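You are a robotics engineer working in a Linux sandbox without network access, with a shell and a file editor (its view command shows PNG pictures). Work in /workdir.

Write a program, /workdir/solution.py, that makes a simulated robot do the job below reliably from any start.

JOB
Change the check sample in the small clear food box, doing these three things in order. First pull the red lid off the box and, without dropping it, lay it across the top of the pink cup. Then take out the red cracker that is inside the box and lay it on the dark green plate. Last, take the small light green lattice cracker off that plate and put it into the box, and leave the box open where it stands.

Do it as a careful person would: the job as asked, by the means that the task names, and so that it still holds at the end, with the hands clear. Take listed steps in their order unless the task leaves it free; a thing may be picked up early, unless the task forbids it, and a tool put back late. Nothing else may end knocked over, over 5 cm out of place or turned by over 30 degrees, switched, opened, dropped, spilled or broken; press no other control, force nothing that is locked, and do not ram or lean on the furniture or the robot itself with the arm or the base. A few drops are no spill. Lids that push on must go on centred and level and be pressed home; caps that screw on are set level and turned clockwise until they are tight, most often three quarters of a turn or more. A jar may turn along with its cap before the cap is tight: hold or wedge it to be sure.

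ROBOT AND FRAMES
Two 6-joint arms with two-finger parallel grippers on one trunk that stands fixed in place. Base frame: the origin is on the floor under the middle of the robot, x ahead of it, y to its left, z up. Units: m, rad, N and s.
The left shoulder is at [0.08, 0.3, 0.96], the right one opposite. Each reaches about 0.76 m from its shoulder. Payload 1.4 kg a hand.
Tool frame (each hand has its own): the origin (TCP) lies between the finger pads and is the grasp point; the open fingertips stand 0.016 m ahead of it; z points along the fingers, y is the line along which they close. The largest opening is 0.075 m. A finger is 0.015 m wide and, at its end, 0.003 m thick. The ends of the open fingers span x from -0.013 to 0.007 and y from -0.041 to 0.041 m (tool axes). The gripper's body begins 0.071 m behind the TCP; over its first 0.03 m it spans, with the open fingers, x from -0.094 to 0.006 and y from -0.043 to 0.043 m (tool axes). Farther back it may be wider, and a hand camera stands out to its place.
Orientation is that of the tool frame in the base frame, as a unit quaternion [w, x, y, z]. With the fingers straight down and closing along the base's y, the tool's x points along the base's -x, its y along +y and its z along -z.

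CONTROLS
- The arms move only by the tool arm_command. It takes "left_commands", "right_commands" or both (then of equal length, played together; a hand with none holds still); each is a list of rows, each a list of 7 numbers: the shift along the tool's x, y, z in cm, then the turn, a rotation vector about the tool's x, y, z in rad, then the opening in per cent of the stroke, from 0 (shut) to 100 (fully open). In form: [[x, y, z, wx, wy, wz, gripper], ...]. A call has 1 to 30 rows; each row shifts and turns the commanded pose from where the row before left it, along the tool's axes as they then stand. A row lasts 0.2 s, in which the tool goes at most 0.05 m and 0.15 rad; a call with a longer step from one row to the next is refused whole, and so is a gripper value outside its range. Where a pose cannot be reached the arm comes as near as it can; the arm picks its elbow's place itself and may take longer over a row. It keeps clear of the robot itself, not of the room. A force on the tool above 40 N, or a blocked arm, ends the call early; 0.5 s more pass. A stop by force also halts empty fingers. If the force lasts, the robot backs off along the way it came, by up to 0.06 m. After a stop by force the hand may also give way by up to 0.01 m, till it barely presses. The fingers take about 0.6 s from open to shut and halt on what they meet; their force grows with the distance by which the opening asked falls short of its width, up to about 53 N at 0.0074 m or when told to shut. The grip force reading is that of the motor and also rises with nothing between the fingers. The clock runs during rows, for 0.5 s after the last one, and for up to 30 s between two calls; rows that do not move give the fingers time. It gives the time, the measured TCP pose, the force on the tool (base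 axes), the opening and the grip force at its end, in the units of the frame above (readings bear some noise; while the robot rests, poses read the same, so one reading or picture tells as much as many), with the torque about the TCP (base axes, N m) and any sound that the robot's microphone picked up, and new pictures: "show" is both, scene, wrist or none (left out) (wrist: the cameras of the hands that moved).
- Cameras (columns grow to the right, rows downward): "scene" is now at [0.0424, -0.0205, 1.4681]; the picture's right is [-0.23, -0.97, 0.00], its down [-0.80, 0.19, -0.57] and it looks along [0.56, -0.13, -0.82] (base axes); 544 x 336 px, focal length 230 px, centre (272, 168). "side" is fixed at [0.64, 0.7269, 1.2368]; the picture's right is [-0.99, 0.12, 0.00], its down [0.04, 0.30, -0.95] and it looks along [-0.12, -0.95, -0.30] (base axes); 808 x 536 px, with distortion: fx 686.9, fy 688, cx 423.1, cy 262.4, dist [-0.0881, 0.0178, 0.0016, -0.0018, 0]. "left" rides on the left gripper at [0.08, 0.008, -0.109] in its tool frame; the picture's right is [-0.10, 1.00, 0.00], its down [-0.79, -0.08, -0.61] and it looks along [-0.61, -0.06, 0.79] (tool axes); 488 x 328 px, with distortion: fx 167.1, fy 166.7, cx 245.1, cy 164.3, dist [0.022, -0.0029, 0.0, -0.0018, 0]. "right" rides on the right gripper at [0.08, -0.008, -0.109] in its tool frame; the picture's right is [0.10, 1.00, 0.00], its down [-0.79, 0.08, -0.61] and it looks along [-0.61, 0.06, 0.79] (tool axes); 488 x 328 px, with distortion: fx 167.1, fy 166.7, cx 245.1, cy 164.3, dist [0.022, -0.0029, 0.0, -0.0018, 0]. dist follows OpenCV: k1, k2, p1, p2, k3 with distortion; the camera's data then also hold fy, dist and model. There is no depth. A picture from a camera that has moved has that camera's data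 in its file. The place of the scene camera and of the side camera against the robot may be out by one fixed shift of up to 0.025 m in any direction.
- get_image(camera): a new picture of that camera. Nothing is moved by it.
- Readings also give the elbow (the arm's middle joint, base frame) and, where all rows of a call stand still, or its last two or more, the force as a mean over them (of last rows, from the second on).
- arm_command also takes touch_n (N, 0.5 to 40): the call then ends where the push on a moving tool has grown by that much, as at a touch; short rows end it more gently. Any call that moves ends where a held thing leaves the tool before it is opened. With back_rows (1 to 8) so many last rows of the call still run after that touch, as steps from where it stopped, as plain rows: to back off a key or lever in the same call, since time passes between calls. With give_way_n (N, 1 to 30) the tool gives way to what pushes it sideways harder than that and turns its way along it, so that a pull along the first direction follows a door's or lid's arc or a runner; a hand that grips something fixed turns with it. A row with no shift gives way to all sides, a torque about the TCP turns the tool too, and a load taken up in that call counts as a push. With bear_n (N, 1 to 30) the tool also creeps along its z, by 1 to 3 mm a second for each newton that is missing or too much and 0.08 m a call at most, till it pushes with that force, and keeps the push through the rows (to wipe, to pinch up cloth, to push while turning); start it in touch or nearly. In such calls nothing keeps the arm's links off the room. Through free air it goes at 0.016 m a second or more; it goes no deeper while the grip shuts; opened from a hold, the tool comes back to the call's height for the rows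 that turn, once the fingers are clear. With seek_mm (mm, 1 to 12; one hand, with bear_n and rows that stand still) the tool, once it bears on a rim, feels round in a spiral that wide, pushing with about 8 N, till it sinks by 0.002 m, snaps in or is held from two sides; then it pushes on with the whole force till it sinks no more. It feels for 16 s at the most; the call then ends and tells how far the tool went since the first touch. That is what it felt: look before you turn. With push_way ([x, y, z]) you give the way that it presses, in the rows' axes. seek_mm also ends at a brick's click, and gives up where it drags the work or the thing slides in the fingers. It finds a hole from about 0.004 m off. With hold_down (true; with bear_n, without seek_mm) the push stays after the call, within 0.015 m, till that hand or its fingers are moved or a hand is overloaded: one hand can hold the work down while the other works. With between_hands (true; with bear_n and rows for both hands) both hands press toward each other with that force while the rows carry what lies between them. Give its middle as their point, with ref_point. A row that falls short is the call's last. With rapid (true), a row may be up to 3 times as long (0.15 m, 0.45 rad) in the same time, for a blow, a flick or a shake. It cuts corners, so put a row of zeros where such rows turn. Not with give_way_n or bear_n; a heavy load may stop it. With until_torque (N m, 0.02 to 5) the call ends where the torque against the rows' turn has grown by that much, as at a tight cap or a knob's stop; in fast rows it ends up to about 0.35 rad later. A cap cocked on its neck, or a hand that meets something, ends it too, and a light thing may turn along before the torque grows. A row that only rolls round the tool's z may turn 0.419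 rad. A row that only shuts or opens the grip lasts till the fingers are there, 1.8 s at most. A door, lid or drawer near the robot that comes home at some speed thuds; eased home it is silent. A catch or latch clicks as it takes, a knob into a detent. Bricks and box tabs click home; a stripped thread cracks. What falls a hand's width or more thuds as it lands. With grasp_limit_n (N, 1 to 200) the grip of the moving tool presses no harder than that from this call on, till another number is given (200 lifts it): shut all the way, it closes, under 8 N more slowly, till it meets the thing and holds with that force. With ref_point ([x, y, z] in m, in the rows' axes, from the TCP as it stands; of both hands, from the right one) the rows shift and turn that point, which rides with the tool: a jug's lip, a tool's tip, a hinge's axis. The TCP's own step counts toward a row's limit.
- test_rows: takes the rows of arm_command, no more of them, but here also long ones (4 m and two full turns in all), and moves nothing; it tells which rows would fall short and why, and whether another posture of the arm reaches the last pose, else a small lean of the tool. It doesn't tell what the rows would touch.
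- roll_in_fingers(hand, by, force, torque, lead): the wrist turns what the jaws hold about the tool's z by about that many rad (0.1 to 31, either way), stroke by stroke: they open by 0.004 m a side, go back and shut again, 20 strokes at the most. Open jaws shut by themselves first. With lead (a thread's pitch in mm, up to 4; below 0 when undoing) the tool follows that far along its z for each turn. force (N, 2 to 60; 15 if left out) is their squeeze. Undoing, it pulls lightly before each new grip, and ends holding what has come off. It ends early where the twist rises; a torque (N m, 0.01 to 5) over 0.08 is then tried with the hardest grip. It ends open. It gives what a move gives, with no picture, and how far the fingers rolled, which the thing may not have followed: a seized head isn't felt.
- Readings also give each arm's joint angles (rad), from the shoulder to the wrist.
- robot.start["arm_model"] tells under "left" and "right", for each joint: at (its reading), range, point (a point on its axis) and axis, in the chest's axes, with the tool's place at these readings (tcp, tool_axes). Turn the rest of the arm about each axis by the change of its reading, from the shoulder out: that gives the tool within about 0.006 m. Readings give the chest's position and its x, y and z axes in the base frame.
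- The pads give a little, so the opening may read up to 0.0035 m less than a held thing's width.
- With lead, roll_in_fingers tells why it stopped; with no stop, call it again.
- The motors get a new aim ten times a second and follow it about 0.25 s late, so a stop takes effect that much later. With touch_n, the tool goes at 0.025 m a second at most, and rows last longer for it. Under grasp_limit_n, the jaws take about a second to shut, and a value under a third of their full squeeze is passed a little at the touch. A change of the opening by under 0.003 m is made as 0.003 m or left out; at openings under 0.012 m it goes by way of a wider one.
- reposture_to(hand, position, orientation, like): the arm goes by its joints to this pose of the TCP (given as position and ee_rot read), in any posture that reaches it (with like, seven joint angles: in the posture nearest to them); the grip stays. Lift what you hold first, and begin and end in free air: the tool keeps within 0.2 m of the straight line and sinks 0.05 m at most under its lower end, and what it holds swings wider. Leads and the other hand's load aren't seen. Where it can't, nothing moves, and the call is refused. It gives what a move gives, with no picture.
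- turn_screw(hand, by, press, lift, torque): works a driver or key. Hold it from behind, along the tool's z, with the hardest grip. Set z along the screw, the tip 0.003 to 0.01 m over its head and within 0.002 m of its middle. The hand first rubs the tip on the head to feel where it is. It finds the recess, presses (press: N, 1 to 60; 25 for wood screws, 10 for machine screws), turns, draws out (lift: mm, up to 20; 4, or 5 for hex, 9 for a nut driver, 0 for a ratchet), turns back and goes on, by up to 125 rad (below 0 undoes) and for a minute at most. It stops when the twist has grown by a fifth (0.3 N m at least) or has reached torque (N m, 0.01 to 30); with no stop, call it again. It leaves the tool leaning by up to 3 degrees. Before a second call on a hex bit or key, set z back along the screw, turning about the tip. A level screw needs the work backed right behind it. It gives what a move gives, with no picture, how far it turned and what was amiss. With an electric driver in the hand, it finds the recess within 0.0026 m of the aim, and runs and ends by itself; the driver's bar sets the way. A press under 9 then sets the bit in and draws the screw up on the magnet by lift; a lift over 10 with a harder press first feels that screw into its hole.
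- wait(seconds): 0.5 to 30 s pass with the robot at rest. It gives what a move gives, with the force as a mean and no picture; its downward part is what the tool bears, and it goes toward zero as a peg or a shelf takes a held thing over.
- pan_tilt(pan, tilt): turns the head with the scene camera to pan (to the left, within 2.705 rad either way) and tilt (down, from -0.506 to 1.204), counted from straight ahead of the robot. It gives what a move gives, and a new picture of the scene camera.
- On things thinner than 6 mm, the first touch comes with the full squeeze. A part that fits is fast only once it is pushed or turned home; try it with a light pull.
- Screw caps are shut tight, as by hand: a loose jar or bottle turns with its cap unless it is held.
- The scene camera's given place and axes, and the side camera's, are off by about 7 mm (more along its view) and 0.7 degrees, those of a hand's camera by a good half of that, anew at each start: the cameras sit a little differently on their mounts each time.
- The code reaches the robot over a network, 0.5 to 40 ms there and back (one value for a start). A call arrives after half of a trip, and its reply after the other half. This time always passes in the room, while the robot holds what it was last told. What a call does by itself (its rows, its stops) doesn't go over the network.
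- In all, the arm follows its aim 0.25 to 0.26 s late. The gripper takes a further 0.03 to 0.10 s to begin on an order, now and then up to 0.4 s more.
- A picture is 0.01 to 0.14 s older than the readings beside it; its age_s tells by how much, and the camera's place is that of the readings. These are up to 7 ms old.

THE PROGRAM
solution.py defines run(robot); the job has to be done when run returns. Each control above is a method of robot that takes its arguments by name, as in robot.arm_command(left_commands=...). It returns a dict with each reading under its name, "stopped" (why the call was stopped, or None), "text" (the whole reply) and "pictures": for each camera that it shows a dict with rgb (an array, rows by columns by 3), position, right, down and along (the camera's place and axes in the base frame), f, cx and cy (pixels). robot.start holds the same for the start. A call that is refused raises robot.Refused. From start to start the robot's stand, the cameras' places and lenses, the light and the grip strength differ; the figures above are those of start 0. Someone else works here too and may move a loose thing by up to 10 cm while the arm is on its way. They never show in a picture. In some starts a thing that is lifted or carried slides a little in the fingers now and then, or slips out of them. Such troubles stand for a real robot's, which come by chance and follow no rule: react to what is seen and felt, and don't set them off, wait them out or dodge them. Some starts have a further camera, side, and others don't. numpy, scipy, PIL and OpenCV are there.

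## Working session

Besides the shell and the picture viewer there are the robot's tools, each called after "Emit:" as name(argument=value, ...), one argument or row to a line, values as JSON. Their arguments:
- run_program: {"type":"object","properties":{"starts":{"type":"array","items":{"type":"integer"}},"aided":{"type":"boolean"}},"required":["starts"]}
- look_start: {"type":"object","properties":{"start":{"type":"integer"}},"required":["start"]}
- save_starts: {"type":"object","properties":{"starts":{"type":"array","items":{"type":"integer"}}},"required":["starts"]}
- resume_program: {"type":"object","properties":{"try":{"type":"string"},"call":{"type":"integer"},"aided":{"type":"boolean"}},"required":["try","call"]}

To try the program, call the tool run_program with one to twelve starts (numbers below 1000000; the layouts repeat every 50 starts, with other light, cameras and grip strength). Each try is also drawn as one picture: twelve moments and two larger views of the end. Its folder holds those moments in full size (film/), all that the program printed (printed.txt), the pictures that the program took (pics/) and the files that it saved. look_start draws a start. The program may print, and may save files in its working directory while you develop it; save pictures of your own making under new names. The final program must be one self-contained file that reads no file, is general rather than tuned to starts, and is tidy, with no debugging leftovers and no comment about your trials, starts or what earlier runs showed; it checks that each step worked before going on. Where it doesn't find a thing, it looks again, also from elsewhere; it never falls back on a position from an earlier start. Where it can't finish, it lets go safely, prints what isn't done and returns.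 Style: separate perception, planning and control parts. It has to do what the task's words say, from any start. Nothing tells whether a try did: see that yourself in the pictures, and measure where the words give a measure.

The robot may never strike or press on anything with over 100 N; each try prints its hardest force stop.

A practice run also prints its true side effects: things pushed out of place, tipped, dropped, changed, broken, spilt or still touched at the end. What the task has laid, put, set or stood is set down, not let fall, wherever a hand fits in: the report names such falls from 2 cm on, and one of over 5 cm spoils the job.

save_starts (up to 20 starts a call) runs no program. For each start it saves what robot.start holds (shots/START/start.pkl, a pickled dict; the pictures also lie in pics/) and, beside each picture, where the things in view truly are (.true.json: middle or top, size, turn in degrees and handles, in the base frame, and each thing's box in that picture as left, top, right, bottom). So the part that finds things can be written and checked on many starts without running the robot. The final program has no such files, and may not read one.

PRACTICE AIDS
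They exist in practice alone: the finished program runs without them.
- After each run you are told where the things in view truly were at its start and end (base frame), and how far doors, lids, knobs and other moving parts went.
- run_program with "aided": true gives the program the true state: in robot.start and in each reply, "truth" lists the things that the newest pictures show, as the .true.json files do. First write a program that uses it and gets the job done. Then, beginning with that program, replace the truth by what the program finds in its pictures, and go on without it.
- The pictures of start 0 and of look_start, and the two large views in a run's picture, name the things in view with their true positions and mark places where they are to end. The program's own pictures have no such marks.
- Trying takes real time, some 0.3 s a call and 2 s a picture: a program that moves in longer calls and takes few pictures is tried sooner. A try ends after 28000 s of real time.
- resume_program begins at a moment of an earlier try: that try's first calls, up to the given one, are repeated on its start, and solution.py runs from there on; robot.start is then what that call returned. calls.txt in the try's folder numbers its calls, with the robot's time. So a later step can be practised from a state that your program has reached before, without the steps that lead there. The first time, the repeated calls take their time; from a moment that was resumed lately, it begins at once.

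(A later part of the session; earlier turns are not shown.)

```bash
cd /workdir && cat src/d_control.py src/z_dev.py dev.sh
```

```text
# ------------------------------------------------------------------------------------- control

class Arm:
    """One arm. Goals are given in the room's frame; what its camera sees corrects its readings."""

    def __init__(self, robot, side):
        self.robot, self.side = robot, side
        start = robot.start
        self.links = Linkage(start["arm_model"][side], Pose(start["chest position"], np.transpose(start["chest axes"])))
        self.shift, self.twist = np.zeros(3), np.eye(3)
        self.mount_shift, self.mount_support = np.zeros(3), 0.0
        self.last_look = None
        self.read(start)
        self.command = self.sensed
        self.jaws = self.width
        self.view_of(start["pictures"][side])

    def read(self, reply):
        w, *xyz = reply[self.side + "_ee_rot"]
        self.sensed = Pose(reply[self.side + "_position"], Rotation.from_quat([*xyz, w]).as_matrix())
        self.q = np.array(reply[self.side + "_joint angles"])[JOINTS]
        self.width = reply[self.side + "_width"]
        self.force = np.array(reply[self.side + "_contact_force"])

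    @property
    def pose(self):
        return Pose(self.sensed.p + self.shift, self.twist @ self.sensed.R)

    def as_read(self, goal):
        return Pose(goal.p - self.shift, self.twist.T @ goal.R)

    def correct(self, step):
        self.shift = self.shift + step[:3]
        self.twist = rotation(step[3:]) @ self.twist

    def holds(self, openings):
        return self.jaws == 0 and openings[0] < self.width < openings[1]

    def solve(self, goal, near):
        return self.links.solve(self.as_read(goal), near)

    def freedom(self, goal, near):
        return self.links.freedom(self.as_read(goal), near)

    def view_of(self, picture):
        """A view from the hand's camera, whose place on the hand is checked against the fingers."""
        view = View(picture)
        mount = view.pose = self.sensed.inverse() @ view.pose
        if self.mount_support < 0.9 and self.width > STROKE - 0.0005:
            shift, support = find_own_fingers(view, self.width)
            if support > self.mount_support:
                self.mount_shift, self.mount_support = -shift, support
        view.pose = self.pose @ mount.shifted(self.mount_shift)
        return view

    def view(self):
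        return self.view_of(self.robot.get_image(camera=self.side)["pictures"][self.side])

    def doubt(self):
        """How far the hand may be from where it is thought to be; it grows as the joints turn."""
        share = 1.0 if self.last_look is None else min(1.0, 0.25 + length(self.q - self.last_look))
        return share * leeway(xy=0.012, z=0.012, lean=3, yaw=3)

    def aim(self):
        return self.links.solve(self.command, self.q, 0.0)[0]

    def aim_for(self, goal):
        """The commanded angles that bring the joints to the goal against their friction."""
        error = self.solve(goal, self.q)[0] - self.q
        lead, way = self.aim() - self.q, np.sign(error)
        pushing = error + way * np.clip(way * lead, 0.7 * STICTION, 0.03)
        return self.q + np.where(abs(error) > 0.2 * STICTION, pushing, 0.8 * lead)

    def rows_to(self, aim, count):
        """Rows that ease the command to the given angles."""
        start, rows = self.aim(), []
        for share in (1 - np.cos(np.pi * np.arange(1, count + 1) / count)) / 2:
            pose = self.links.pose(start + share * (self.links.within(aim, 0.015) - start))
            step = self.command.inverse() @ pose
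            rows.append([*map(float, 100 * step.p), *map(float, rotation_vector(step.R)), self.percent()])
            self.command = pose
        return rows

    def percent(self):
        return float(np.clip(100 * self.jaws / STROKE, 0, 100))

    def move(self, goal, speed=1.0):
        return drive({self: self.aim_for(goal)}, speed)

    def settle(self, goal, tolerance=0.0015, speed=1.0):
        """Moves to the goal and corrects till the readings agree with it."""
        reachable = self.links.pose(self.solve(goal, self.q)[0])
        for _ in range(7):
            miss = self.sensed.step_to(reachable)
            if length(miss[:3]) < tolerance and length(miss[3:]) < 0.02:
                break
            if self.move(goal, speed)["stopped"]:
                break

    def swing(self, goal, posture):
        """A long move through free air, into the posture nearest to the given one."""
        q, _ = self.links.solve(self.as_read(goal), posture, 0.05)
        for _ in range(2):
            reply = drive({self: q})
            if not reply["stopped"]:
                return
        raise Trouble(f"the {self.side} arm is held up")

    def set_jaws(self, opening, force=200):
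        self.jaws = opening
        rows = [[0, 0, 0, 0, 0, 0, self.percent()]] * 3
        self.read(self.robot.arm_command(**{self.side + "_commands": rows}, grasp_limit_n=force))


def drive(aims, speed=1.0):
    """Takes one or both arms together to the commanded angles given for each."""
    count = 3
    for arm, aim in aims.items():
        start = arm.aim()
        way = [arm.links.pose(start + share * (aim - start)) for share in np.linspace(0, 1, 5)]
        steps = np.array([a.step_to(b) for a, b in zip(way, way[1:])]) * 4
        rows = max(np.linalg.norm(steps[:, :3], axis=1).max() / 0.022, np.linalg.norm(steps[:, 3:], axis=1).max() / 0.085)
        count = max(count, int(np.ceil(rows / speed)))
    commands = {arm.side + "_commands": arm.rows_to(aim, count) for arm, aim in aims.items()}
    robot = next(iter(aims)).robot
    for first in range(0, count, 30):
        reply = robot.arm_command(**{name: rows[first:first + 30] for name, rows in commands.items()})
        cut_short = [arm for arm in aims if reply["stopped"] or arm.side + " hand out of reach" in reply["text"]]
        for arm in aims:
            arm.read(reply)
            if arm in cut_short:
                arm.command = arm.sensed
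        if cut_short:
            break
    return reply




# ---- development harness (not part of the final program)
import pickle, os, functools
np.set_printoptions(precision=1, suppress=True, linewidth=200)
_say = print
def log(*a):
    with open('log.txt', 'a') as f: _say(*a, file=f)
def print(*a): _say(*a); log('PRINT', *a)
class Spy:
    def __init__(s, robot): s.r = robot; s.n = 0; s.truth = {}; s.start = robot.start; s.Refused = robot.Refused; s.t = 0; s.note(robot.start)
    def note(s, r):
        for t in r.get('truth') or []:
            n = t['name']
            if n == 'cracker': n = 'red' if max(t['size']) > 0.0295 else 'green'
            s.truth[n] = t
        s.t = r.get('time_s', s.t)
        for l in r['text'].split('\n'):
            if any(k in l for k in ('reach', 'stopped', 'heard')): log(f'   ![{s.n}]', l[:170])
    def __getattr__(s, k):
        def f(**kw):
            r = getattr(s.r, k)(**kw); s.n += 1; s.note(r); return r
        return f
SPY = None
def mm(v): return np.asarray(v) * 1e3
def tru(*names):
    return ' '.join(f"{n}*{np.round(mm(t['centre'])).astype(int)} y{t['yaw']:.0f} t{t['tilt']}" for n in names for t in [SPY.truth.get(n)] if t)
def wrap(cls, name, after):
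    f = getattr(cls, name)
    @functools.wraps(f)
    def g(self, *a, **k):
        n = SPY.n; r = f(self, *a, **k); after(self, r, n, *a, **k); return r
    setattr(cls, name, g)
def overlay(v, items, name, sc=2):
    im = cv2.resize(v.rgb[..., ::-1].astype(np.uint8), None, fx=sc, fy=sc, interpolation=cv2.INTER_CUBIC)
    for th, pose in items:
        if pose is None: continue
        pts, px, n = outline(v, v.pose, th, pose)
        if not len(px): continue
        for p, k in zip(px, find_edges(v, th.colour, px, n, 2)):
            if abs(p).max() < 2000: cv2.circle(im, tuple(int(x) for x in (p + .5) * sc), 1, (255, 255, 0) if abs(k) < 1.2 else (255, 0, 255), -1)
    cv2.imwrite(name, im)
def _look(j, r, n, *a, arm=None, **k):
    arm = arm or j.right; R = j.room
    overlay(r, [(t, t.pose) for t in (R.lid, R.cup, R.plate, R.box)] + [(make_fingers(h.width), h.pose) for h in (j.left, j.right)], f'o{SPY.n:03d}.jpg')
    L = R.lid.pose; head = f"[{SPY.n}] look {arm.side[0]} err {mm(arm.shift)} {np.degrees(rotation_vector(arm.twist))} seen {''.join(sorted(t.name.split()[1][0] for t in R.seen))}"
    if j.crackers: log(head, f"box {mm(R.box.pose.p)} y{R.box.pose.yaw:.1f} plate {mm(R.plate.pose.p[:2])} tip {mm(arm.pose @ [0,0,0.014])} {tru('food box')}")
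    else: log(head, f"lid {mm(L @ [0,0,LID_MIDDLE])} y{L.yaw:.1f} t{L.lean:.1f} tip {mm(L.inverse() @ arm.pose @ FINGERTIP)} cup {mm(R.cup.pose.p[:2])} {tru('lid')}")
def _settle(arm, r, n, goal, *a, **k):
    m = goal.step_to(arm.pose); log(f"[{SPY.n}] settle {arm.side[0]} n{SPY.n-n} miss {mm(m[:3])} {np.degrees(m[3:])} q {np.round(arm.q,2).tolist()}")
def _jaws(arm, r, n, *a, **k): log(f"[{SPY.n}] jaws {arm.side[0]} {arm.width}")
def _sight(j, r, n, *a, **k): log('      sight', None if r is None else mm(r), 'tip', mm(j.room.lid.pose.inverse() @ j.left.pose @ FINGERTIP))
def _spot(j, r, n, view, c): log('      spot', c, r, mm(j.crackers[c]), tru(c))
wrap(Job, 'look', _look); wrap(Job, 'take_left_bearings', lambda j, *a, **k: _look(j, *a, arm=j.left, **k)); wrap(Arm, 'settle', _settle); wrap(Arm, 'set_jaws', _jaws); wrap(Job, 'sight_left_fingers', _sight); wrap(Job, 'spot', _spot)
class _Pk(pickle.Pickler):
    def persistent_id(s, o):
        if isinstance(o, Spy): return 'spy'
        if isinstance(o, type) and o.__name__ in globals() and globals()[o.__name__] is o and o.__module__ == Job.__module__: return o.__name__
class _Un(pickle.Unpickler):
    def persistent_load(s, k): return SPY if k == 'spy' else globals()[k]
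class Until(BaseException): pass
STEPS = "find_things pinch_lid clasp_box pull_lid peel_lid set_box_back lay_lid turn_to_crackers take_out_red put_in_green finish".split()
def _step(name):
    f = getattr(Job, name)
    def g(self, *a, **k):
        if name == UNTIL: raise Until
        log(f'== {name} call {SPY.n} t {SPY.t}')
        if not os.path.exists(name + '.pkl'): _Pk(open(name + '.pkl', 'wb')).dump((self, SPY.n))
        r = f(self, *a, **k)
        if SPY.truth and PEEK:
            SPY.get_image(camera='scene'); log('   ', tru('lid', 'food box', 'red', 'green', 'plastic cup', 'side plate'))
        return r
    setattr(Job, name, g)
for _n in STEPS + ['put_down']: _step(_n)
_run = run
def run(robot):
    global SPY
    SPY = Spy(robot)
    try:
        if RESUME:
            job, SPY.n = _Un(open(f'/workdir/runs/{RESUME[0]}/{RESUME[1]}.pkl', 'rb')).load()
            for step in STEPS[STEPS.index(RESUME[1]):]: getattr(job, step)()
        else: _run(SPY)
    except Trouble as e: print('TROUBLE', e)
    except Until: pass
    log('end call', SPY.n, 't', SPY.t)
#!/bin/sh
# dev.sh RESUME UNTIL PEEK [extra file]
cd /workdir; cat src/[a-e]_*.py src/z_dev.py $4 > solution.py
echo "RESUME=${1:-None}; UNTIL='${2:-}'; PEEK=${3:-1}" >> solution.py
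python3 -m py_compile solution.py
```

```bash
cd /workdir && cat src/e_job.py
```

```text
# ----------------------------------------------------------------------------------------- job

LID_GRIP = (0.011, 0.02)         # openings at which the jaws hold the lid's rim,
BOX_GRIP = (0.068, 0.0747)       # the bottom of the box,
CRACKER_GRIP = (0.018, 0.036)    # and a cracker
CRACKER_FORCE = 5
HOVER = 0.09

HELD_STILL = leeway(xy=0.002, z=0.002, lean=0.4, yaw=1)    # leeways of the lid in the left hand
SLID = leeway(xy=0.005, z=0.002, lean=1, yaw=1)
CARRIED = leeway(xy=0.01, z=0.01, lean=4, yaw=4)


def require(condition, trouble):
    if not condition:
        raise Trouble(trouble)


def attempt(step, recover, tries):
    """Does a step; where it goes wrong, recovers and does it again."""
    for left in reversed(range(tries)):
        try:
            return step()
        except Trouble as trouble:
            if not left:
                raise
            print(f"Trying again: {trouble}.")
            recover()


class Job:
    def __init__(self, robot):
        self.robot = robot
        self.left, self.right = Arm(robot, "left"), Arm(robot, "right")
        self.room = Room()
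        self.home = None     # where the box stood
        self.grip = None     # the left hand against the lid, while it holds it
        self.clasp = None    # the right hand against the box, while it holds it
        self.crackers = {}   # where each was last seen or let go

    # Looking

    def look(self, lid_leeway=None, doubt=None):
        """Updates the room, and the right hand's place in it, from that hand's camera."""
        right = self.right
        view = right.view()
        right.correct(self.room.update(view, right.doubt() if doubt is None else doubt, right.pose.p, lid_leeway))
        if self.room.seen:
            right.last_look = right.q
        return view

    def take_left_bearings(self, doubt, things, radius):
        view = self.left.view()
        step = self.room.take_bearings(view, doubt, self.left.pose.p, things, radius)
        if step is not None:
            self.left.correct(step)
        return view

    def sight_left_fingers(self, radius):
        shift = find_other_fingers(self.look(), self.left.pose, self.left.width, radius)
        if shift is not None:
            self.left.correct(np.r_[shift, 0, 0, 0])
        return shift

    def watch_lid(self, lid_leeway):
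        """Checks that the left hand still has the lid, and sees how it sits in the fingers."""
        lid = self.room.lid
        require(self.left.holds(LID_GRIP), "the lid has slipped from the left hand")
        lid.pose = self.left.pose @ self.grip.inverse()
        self.look(lid_leeway)
        self.grip = lid.pose.inverse() @ self.left.pose

    def head_views(self):
        """Views from the head: as it stands, then turned to either side."""
        pan, tilt = self.robot.start["head pan, tilt"]
        for turn, nod in ((0, 0), (0.3, 0), (-0.3, 0), (0, -0.25)):
            yield View(self.robot.pan_tilt(pan=pan + turn, tilt=tilt + nod)["pictures"]["scene"])

    def find_things(self):
        room = self.room
        views = chain([View(self.robot.start["pictures"]["scene"])], self.head_views())
        require(any(survey(view, room.lid, room.cup, room.plate) for view in views),
                "the box, the cup and the plate were not all found")
        self.right.move(self.right.pose.shifted([-0.02, 0, 0.06]))
        self.right.swing(plan_lookout(self.right, room.lid.pose.p), CAMERA_UP_POSTURE)
        self.look(doubt=leeway(xy=0.03, z=0.02, lean=3, yaw=3))
        share = -0.6 * self.right.shift    # of the disagreement, most lies with the head's camera
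        room.shift_all(share)
        self.right.correct(np.r_[share, 0, 0, 0])

    # The lid

    def open_box(self):
        self.pinch_lid()
        self.clasp_box()
        self.pull_lid()
        self.peel_lid()

    def pinch_lid(self):
        """Takes the shut box by the edge of its lid and lifts it to where the right hand can reach it."""
        left, right, room, lid = self.left, self.right, self.room, self.room.lid
        right.settle(plan_lookout(right, lid.pose.p), 0.01)
        left.jaws = 0.045
        left.swing(pinch_pose(lid.pose.shifted(-0.03 * X), -70, 2, 0.07, 0.10), LEVEL_POSTURE)
        stand = lid.pose
        self.look()
        require(lid in room.seen, "the lid is not in sight")
        require(length(lid.pose.p - stand.p) < 0.015, "the box has been moved")
        self.home = self.home or lid.pose
        handover = plan_clasp(right, self.home, HANDOVER_HEIGHT)
        heading, dip = plan_pinch(left, lid.pose, handover)
        self.take_left_bearings(left.doubt(), [lid, room.cup, room.plate], 0.042)
        for gap, height in ((0.04, 0.015), (0.02, 0)):
            left.settle(pinch_pose(lid.pose, heading, dip, gap, height), 0.003)
            self.sight_left_fingers(0.018)
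            require(length(lid.pose.p - stand.p) < 0.015, "the box has been moved")
            self.take_left_bearings(leeway(xy=0.0005, z=0.008, lean=0.1, yaw=0.1), [lid], 0)
            self.sight_left_fingers(0.006)
        left.settle(pinch_pose(lid.pose, heading, dip, 0.012))
        for push in (0.001, 0.004, 0.007):
            before = lid.pose
            left.settle(pinch_pose(lid.pose, heading, dip, -push), speed=0.3)
            self.look()
            if (before.inverse() @ lid.pose).p[1] < -0.0007:
                break
        left.set_jaws(0)
        require(left.holds(LID_GRIP), "the left hand has missed the lid's edge")
        self.grip = lid.pose.inverse() @ left.pose
        room.landmarks.remove(lid)
        left.move(left.pose.shifted(0.015 * UP), 0.5)
        for _ in range(2):
            left.settle(handover @ self.grip, 0.003, 0.5)
            self.watch_lid(CARRIED)
        require(lid in room.seen and lid.pose.p[2] > room.table + 0.02, "the box has not come up with the hand")

    def clasp_box(self):
        right, lid = self.right, self.room.lid
        for back, height in ((0.06, 0.05), (0.032, 0), (0.018, 0)):
            right.settle(clasp_pose(lid.pose, back, height), 0.003 if back > 0.02 else 0.001)
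            self.watch_lid(HELD_STILL)
        for _ in range(3):
            right.settle(clasp_pose(lid.pose), speed=0.3)
            self.watch_lid(HELD_STILL)
            if (lid.pose.inverse() @ right.pose @ FINGERTIP)[0] > CLASP_SPOT[0] - 0.002:
                break
        right.set_jaws(0)
        require(right.holds(BOX_GRIP), "the right hand has missed the box")
        self.watch_lid(HELD_STILL)
        self.clasp = lid.pose.inverse() @ right.pose

    def pull_lid(self):
        """Both hands pull, harder step by step, till the lid's seal lets go."""
        left, right = self.left, self.right
        way = self.room.lid.pose.R @ [0.05, 0.2, 1]
        pulls = {left: (way, np.array([0, 0, 0.012])), right: (-way, np.array([0, -0.025, 0.01]))}
        rest = {arm: (arm.q, arm.aim()) for arm in pulls}
        for force in range(6, 37, 2):
            reply = drive({arm: aim + force * arm.links.yielding(q, *pulls[arm]) for arm, (q, aim) in rest.items()}, 0.3)
            if "pop" in reply["text"] or reply["stopped"]:
                break
        drive({arm: aim for arm, (_, aim) in rest.items()}, 0.5)
        require(left.holds(LID_GRIP) and right.holds(BOX_GRIP), "a hand has slipped off in the pull")

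    def peel_lid(self):
        """Rolls the box away under the lid till its far rim is out, and slides the lid aside."""
        left, right, lid = self.left, self.right, self.room.lid
        box = right.pose @ self.clasp.inverse()
        hand, held = left.pose.shifted(0.008 * UP), right.pose.shifted(0.008 * UP)
        for roll in (12.5, 15, 18, 21):
            rolled = held.turned(about(box.R[:, 0], roll), hand @ FINGERTIP)
            for _ in range(2):
                drive({left: left.aim_for(hand.shifted(box.R @ [0, 0.002, 0.002])), right: right.aim_for(rolled)}, 0.4)
            for _ in range(2):
                left.move(hand.shifted(box.R @ [0, 0.016, 0.002]), 0.4)
            self.watch_lid(SLID)
            if (self.clasp @ right.pose.inverse() @ lid.pose @ [-0.03, 0.045, 0.06])[1] > 0.045 + 0.007:
                break
        else:
            raise Trouble("the lid does not come free")
        left.move(hand.shifted(box.R @ [0, 0.017, 0.015]), 0.4)
        right.move(held, 0.5)
        self.watch_lid(SLID)

    def lower_box(self, lid_offsets):
        """Stands the clasped box on the table, with the lid following it at the given offsets."""
        left, right = self.left, self.right
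        stand = plan_clasp(right, self.home, 0)
        for height, offset in zip((0.02, 0.005), lid_offsets):
            box = stand.shifted(height * UP)
            aims = {right: box @ self.clasp}
            if left.holds(LID_GRIP):
                aims[left] = box @ Pose(offset) @ self.grip
            for _ in range(2):
                drive({arm: arm.aim_for(goal) for arm, goal in aims.items()}, 0.4)
            if left in aims:
                self.watch_lid(SLID)
        return stand

    def release_box(self, stand):
        """The box sticks even in open jaws; the flap of the lid holds it back as they draw off."""
        left, right = self.left, self.right
        held = right.pose
        for back in (0.02, 0.026, 0.032):
            right.set_jaws(STROKE)
            right.move(held.shifted(stand.R @ [-back, 0, 0.001]), 0.3)
            right.set_jaws(0.069)
            if right.width < 0.0705:
                break
            if left.holds(LID_GRIP):
                left.move(left.pose.shifted(-0.005 * UP), 0.3)
        else:
            raise Trouble("the box sticks in the right hand")
        self.clasp = None
        right.jaws = STROKE
        right.move(held.shifted(stand.R @ [-0.05, 0, 0.06]), 0.5)

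    def set_box_back(self):
        left, room = self.left, self.room
        stand = room.box.pose = self.lower_box(([0, 0.014, 0.014], [0, 0.014, 0.011]))
        self.release_box(stand)
        left.move(left.pose.shifted(stand.R @ [0, 0.003, 0.025]), 0.4)
        left.move(left.pose.shifted(stand.R @ [0.02, 0.015, 0.03]), 0.5)
        self.right.move(clasp_pose(stand, 0.06, 0.14, 34))

    def lay_lid(self):
        left, right, room, lid, cup = self.left, self.right, self.room, self.room.lid, self.room.cup
        right.move(at_fingertips(cup.pose.p + [-0.2, -0.02, 0.17], tool_axes(-12, 28, 180)))
        self.watch_lid(CARRIED)
        require(cup in room.seen, "the cup is not in sight")
        for _ in range(3):
            place, yaw = cup.pose.p, plan_lid_yaw(left, self.grip, room)
            left.settle(lid_on_cup(cup.pose, yaw, 0.03) @ self.grip, 0.003, 0.6)
            self.watch_lid(CARRIED)
            if length(cup.pose.p - place) < 0.012:
                break
        room.landmarks.remove(cup)
        left.settle(lid_on_cup(cup.pose, yaw, 0.012) @ self.grip, 0.002, 0.5)
        self.watch_lid(CARRIED)
        left.settle(lid_on_cup(cup.pose, yaw, 0.005) @ self.grip, 0.001, 0.4)
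        left.move(lid_on_cup(cup.pose, yaw, -0.004) @ self.grip, 0.3)
        self.watch_lid(CARRIED)
        left.set_jaws(0.034)
        self.grip = None
        left.move(left.pose.shifted(lid.pose.R @ [0, 0.03, 0]), 0.4)
        left.move(left.pose.shifted([-0.02, 0.06, 0.05]))
        left.move(pinch_pose(room.box.pose, -66, 2, 0.12, 0.11))
        self.look(CARRIED)
        resting = lid_on_cup(cup.pose, lid.pose.yaw)
        require(lid in room.seen and lid.pose.lean < 8 and length(lid.pose.p - resting.p) < 0.02,
                "the lid does not lie on the cup")
        lid.pose = upright(np.r_[lid.pose.p[:2], resting.p[2]], lid.pose.yaw)
        room.landmarks += [lid, room.box]

    def put_down(self):
        """Stands what the hands hold of the box on the table, and takes them away from it."""
        left, right, room, lid = self.left, self.right, self.room, self.room.lid
        if right.holds(BOX_GRIP):
            self.release_box(self.lower_box(([0, 0, 0], [0, 0, 0])))
        else:
            right.set_jaws(STROKE)
            if right.pose.p[2] < room.table + 0.1:
                right.move(drawn_back(right.pose, 0.04), 0.5)
        right.move(plan_lookout(right, lid.pose.p))
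        if left.holds(LID_GRIP):
            left.settle(self.home.shifted(0.002 * UP) @ self.grip, 0.003, 0.5)
            lid.pose = self.home
        left.set_jaws(0.045)
        left.move(left.pose.shifted(lid.pose.R @ [0, 0.04, 0]), 0.5)
        self.grip = self.clasp = None
        if lid not in room.landmarks:
            lid.pose = upright(np.r_[lid.pose.p[:2], room.table], lid.pose.yaw)
            room.landmarks.append(lid)
        self.look()

    # The crackers

    def overview(self):
        return at_fingertips(self.room.plate.pose.p + [-0.03, 0, 0.16], tool_axes(50, 70))

    def turn_to_crackers(self):
        right, room = self.right, self.room
        right.move(right.pose.shifted([-0.02, -0.03, 0.03]))
        right.swing(self.overview(), DOWN_POSTURE)
        right.last_look = None
        self.look()
        right.jaws = CRACKER_OPENING
        self.crackers = {"red": room.box.pose @ (BOX_FLOOR * UP), "green": room.plate.pose.p + 0.006 * UP}

    def travel(self, goal):
        """Moves the right hand across the table, higher up where the lid or the box is in the way."""
        right, room = self.right, self.room
        way = [Pose(place, goal.R) @ hand_points(right.width) for place in np.linspace(right.pose.p, goal.p, 12)]
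        if min(gap_to(thing, points) for thing in (room.lid, room.box) for points in way[1:-1]) < 0.008:
            right.move(right.pose.shifted(0.05 * UP))
            right.move(goal.shifted(0.05 * UP))
        right.settle(goal, 0.004, 0.7)

    def spot(self, view, colour):
        """Notes where the view shows the cracker: in the box, on the plate, or near its last place."""
        room, last = self.room, self.crackers[colour]
        places = [place for place in find_crackers(view, colour, room.floor_under) if room.in_box(place)
                  or room.from_plate_middle(place) < PLATE_RADIUS or length(place - last) < 0.12]
        if places:
            self.crackers[colour] = min(places, key=lambda place: length(place - last))
        return bool(places)

    def find_cracker(self, colour):
        """Looks for a cracker from where the hand is, then from elsewhere, and returns its place."""
        room = self.room
        if not self.spot(self.look(), colour):
            middles = (room.box.pose @ (BOX_FLOOR * UP), room.plate.pose.p + 0.006 * UP)
            for lookout in [drawn_back(plan_reach(self.right, place, room), 0.13) for place in middles] + [self.overview()]:
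                self.travel(lookout)
                if self.spot(self.look(), colour):
                    break
            else:
                self.right.move(self.overview().shifted([-0.06, -0.12, 0.04]))
                for view in self.head_views():
                    room.update(view, leeway(xy=0.02, z=0.02, lean=1, yaw=1), view.pose.p)
                    if self.spot(view, colour):
                        break
                else:
                    raise Trouble(f"the {colour} cracker is nowhere to be seen")
        return self.crackers[colour]

    def hover_over(self, place, locate):
        """Brings the hand over a place that is looked at anew till it keeps still; returns the pose down there."""
        for _ in range(5):
            self.travel(drawn_back(plan_reach(self.right, place, self.room), HOVER))
            aimed, poised, place = place, self.right.q, locate()
            if length(place - aimed) < 0.01 and poised is self.right.q:
                return plan_reach(self.right, place, self.room)
        raise Trouble("the hand finds no steady aim")

    def pick_cracker(self, colour):
        right = self.right
        pose = self.hover_over(self.crackers[colour], lambda: self.find_cracker(colour))
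        for back in (0.07, 0.02):
            place = self.crackers[colour]
            right.settle(drawn_back(pose, back), 0.002, 0.6)
            if self.spot(self.look(), colour):
                require(length(self.crackers[colour] - place) < 0.015, f"the {colour} cracker has moved")
                pose = pose.shifted(self.crackers[colour] - place)
        right.settle(pose, 0.002, 0.4)
        right.set_jaws(0, CRACKER_FORCE)
        require(right.holds(CRACKER_GRIP), f"the fingers have missed the {colour} cracker")
        right.move(drawn_back(right.pose, HOVER), 0.5)

    def lay_cracker(self, colour, choose_spot):
        right = self.right

        def look_ahead():
            require(right.holds(CRACKER_GRIP), f"the {colour} cracker has slipped from the fingers")
            view = self.look()
            if colour == "red":
                self.spot(view, "green")
            return choose_spot()

        pose = self.hover_over(choose_spot(), look_ahead)
        spot = choose_spot()
        right.settle(drawn_back(pose, 0.07), 0.002, 0.6)
        require(length(look_ahead() - spot) < 0.02, "the place for the cracker has moved")
        right.settle(drawn_back(pose, 0.015), 0.003, 0.5)
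        right.settle(pose, 0.002, 0.3)
        right.set_jaws(CRACKER_OPENING)
        self.crackers[colour] = spot
        right.move(drawn_back(right.pose, HOVER), 0.5)

    def rise(self):
        right = self.right
        if not right.holds(CRACKER_GRIP):
            right.set_jaws(CRACKER_OPENING)
        height = right.pose.p[2] - self.room.table
        right.move(drawn_back(right.pose, max(0, 0.11 - height)), 0.5)

    def move_cracker(self, colour, choose_spot, arrived):
        def step():
            if not self.right.holds(CRACKER_GRIP):
                self.pick_cracker(colour)
            self.lay_cracker(colour, choose_spot)
            require(arrived(self.find_cracker(colour)), f"the {colour} cracker is not in its place")
        attempt(step, self.rise, 6)

    def take_out_red(self):
        room = self.room
        self.move_cracker("red", lambda: plan_spot_on_plate(room, self.crackers["green"]),
                          lambda place: room.from_plate_middle(place) < 0.08)

    def put_in_green(self):
        room = self.room
        self.move_cracker("green", lambda: room.box.pose @ (BOX_FLOOR * UP), room.in_box)

    def finish(self):
        self.travel(self.overview())


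def run(robot):
    job = Job(robot)
    job.find_things()
    attempt(job.open_box, job.put_down, 4)
    job.set_box_back()
    job.lay_lid()
    job.turn_to_crackers()
    job.take_out_red()
    job.put_in_green()
    job.finish()
```

```bash
cd /workdir && ls runs | tail -12; cat exp/p6.py; echo; cat runs/050*/log.txt; cat tools/plan.py; cat /tmp/p2.py
```

```text
045_start4
045_start5
046_start6
047_start3
048_start0
049_start0
049_start1
049_start2
049_start3
049_start4
049_start5
050_start2

def probe(self):
    right, room = self.right, self.room
    pose = drawn_back(plan_reach(right, self.crackers['red'], room), HOVER)
    def snap(tag):
        r = SPY.wait(seconds=0.5); right.read(r); right.view(); SPY.get_image(camera='scene')
        log(tag, SPY.n, mm(right.sensed.p), np.round(right.q, 3).tolist(), np.round(right.aim(), 3).tolist(), right.force, r['right_moment'], r['right_elbow'])
    self.travel(pose); right.view(); snap('a'); SPY.wait(seconds=3); snap('b')
    for dy in (-0.02, -0.05, -0.09, -0.05, -0.02, 0):
        right.settle(pose.shifted([0, dy, 0.02]), 0.003, 0.5); snap(dy)
    raise Until
Job.take_out_red = probe

   ![115] stopped in row 3 (right hand): the force on the tool passed its limit at 40 N (the readings are from after the stop); the commanded pose is now the measured one
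[115] settle r n3 miss [-11.9  -6.2 -30.9] [-3.8  4.6  0. ] q [0.62, 1.15, 0.45, 1.26, 1.23, -0.69]
a 119 [489.   38.8 884.9] [0.614, 1.143, 0.45, 1.244, 1.229, -0.686] [0.616, 1.149, 0.458, 1.255, 1.23, -0.686] [8.7 6.  2.1] [-0.08, 0.05, -0.02] [0.273, -0.15, 1.0689]
b 123 [488.9  38.7 884.9] [0.614, 1.141, 0.452, 1.244, 1.229, -0.686] [0.616, 1.149, 0.458, 1.255, 1.23, -0.686] [7.8 5.7 2.2] [-0.08, 0.05, -0.01] [0.272, -0.1499, 1.0699]
[130] settle r n7 miss [ 0.1 -1.5  3.9] [ 0.2 -0.3 -0. ] q [0.58, 0.98, 0.58, 1.2, 1.22, -0.72]
-0.02 133 [497.3  21.5 934.1] [0.578, 0.981, 0.578, 1.203, 1.22, -0.716] [0.578, 1.021, 0.546, 1.23, 1.217, -0.715] [-4.6 -2.7 -2.2] [0.01, -0.03, -0.05] [0.2601, -0.1689, 1.107]
[140] settle r n7 miss [ 1.7  0.1 -1.8] [ 0.2 -0.4  0.1] q [0.53, 0.86, 0.82, 1.09, 1.2, -0.77]
-0.05 143 [497.9  -7.5 927.9] [0.529, 0.862, 0.822, 1.098, 1.203, -0.766] [0.527, 0.897, 0.786, 1.133, 1.209, -0.768] [ 0.7 -0.2 -0.2] [0.0, 0.04, 0.0] [0.2499, -0.1891, 1.1319]
[148] settle r n5 miss [1.8 0.4 1.6] [ 0.6 -0.8  0.2] q [0.46, 0.75, 1.0, 1.04, 1.18, -0.84]
-0.09 151 [498.9 -46.8 931.2] [0.456, 0.752, 1.002, 1.044, 1.175, -0.841] [0.455, 0.792, 0.98, 1.074, 1.18, -0.845] [1.5 0.7 1.9] [-0.01, 0.0, -0.01] [0.24, -0.212, 1.1531]
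[158] settle r n7 miss [-0.7  0.3 -3.3] [-0.   0.1  0.1] q [0.53, 0.87, 0.82, 1.1, 1.2, -0.76]
-0.05 161 [496.3  -6.8 926.2] [0.531, 0.866, 0.822, 1.1, 1.201, -0.764] [0.534, 0.897, 0.79, 1.133, 1.206, -0.766] [4.5 2.  0.6] [-0.03, 0.0, 0.0] [0.251, -0.188, 1.1311]
[165] settle r n4 miss [ 2.3  0.2 -0.2] [ 0.5 -0.3 -0.3] q [0.58, 0.99, 0.59, 1.18, 1.22, -0.71]
-0.02 168 [499.4  23.1 929.5] [0.578, 0.988, 0.586, 1.183, 1.216, -0.709] [0.578, 1.021, 0.581, 1.192, 1.214, -0.708] [-4.  -2.7 -0.3] [0.01, 0.01, 0.0] [0.2609, -0.1692, 1.105]
   ![171] stopped in row 3 (right hand): the force on the tool passed its limit at 40 N (the readings are from after the stop); the commanded pose is now the measured one
[171] settle r n3 miss [-14.4 -11.9 -39.3] [-4.2  4.9 -0.7] q [0.61, 1.13, 0.45, 1.29, 1.23, -0.68]
0 174 [483.2  31.3 890.9] [0.609, 1.122, 0.461, 1.279, 1.232, -0.679] [0.61, 1.128, 0.453, 1.287, 1.233, -0.678] [9.6 5.9 0.4] [-0.08, 0.11, 0.0] [0.2711, -0.1519, 1.0739]
end call 174 t 175.7
import pickle,glob,time
for f in sorted(glob.glob('/workdir/src/[a-d]_*.py')): exec(open(f).read())
np.set_printoptions(precision=2,suppress=True,linewidth=200)
st=pickle.load(open('/workdir/shots/0/start.pkl','rb'))
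ch=Pose(st["chest position"], np.transpose(st["chest axes"]))
L=Linkage(st['arm_model']['left'],ch); R=Linkage(st['arm_model']['right'],ch)
LAY=[(0.5,0.03),(0.45,0.13),(0.5,0.08),(0.4,0.08),(0.45,0.03),(0.45,0.08)]
exec(open('/workdir/tools/plan.py').read())
for c in LAY:
    home=upright([*c,0.8]); r=Room(); r.plate.pose=upright(home.p+[0.01,-0.21,0]); r.cup.pose=upright(home.p+[0.16,-0.08,0])
    ho=plan_clasp(R,home,0.032); h,d=plan_pinch(L,home,ho); r.box.pose=plan_clasp(R,home,0)
    grip=pinch_pose(Pose(),h,1); yaw=plan_lid_yaw(L,grip,r); r.lid.pose=lid_on_cup(r.cup.pose,yaw)
    lo=plan_lookout(R,home.p)
    print(c,'look',round(np.degrees(np.arctan2(lo.R[1,2],lo.R[0,2]))),'handover',ho.p,round(ho.yaw),'pinch',h,d,L.freedom(pinch_pose(home,h,d),LEVEL_POSTURE).round(2),'box',r.box.pose.p,round(r.box.pose.yaw),'lidyaw',yaw,'gap',gap_to(r.box,r.lid.pose@grip@hand_points(0.034)).round(3),L.solve(r.lid.pose@grip,LEVEL_POSTURE))
    print('   gaps by yaw',[(y,round(1e3*gap_to(r.box,lid_on_cup(r.cup.pose,y)@grip@hand_points(0.034))),round(L.freedom(lid_on_cup(r.cup.pose,y)@grip,LEVEL_POSTURE),2)) for y in range(-30,50,10)].__repr__().replace('np.float64',''))
    spot=plan_spot_on_plate(r,r.plate.pose.p)
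    for name,p in [('c',r.box.pose@[0,0,0.004]),('-y',r.box.pose@[0,-0.019,0.004]),('+y',r.box.pose@[0,0.019,0.004]),('+x',r.box.pose@[0.03,0,0.004]),('green',r.plate.pose@[0,0,0.006]),('spot',spot)]:
        t=time.time(); g=plan_reach(R,p,r); t=time.time()-t; P=g@hand_points(0.043)
        print('    ',name,f'{t:.2f}s',g.R[:,2],'aside',(g@[0,0,0.014]-p)*1e3,'wall',round(1e3*(gap_to_walls(r.box,P) if r.in_box(p) else gap_to(r.box,P)),1),'lid',round(1e3*gap_to(r.lid,P),1),'free',round(R.freedom(g,DOWN_POSTURE),2),'hover',round(R.freedom(drawn_back(g,0.09),DOWN_POSTURE),2), (spot-r.plate.pose.p)*1e3 if name=='spot' else '')
```

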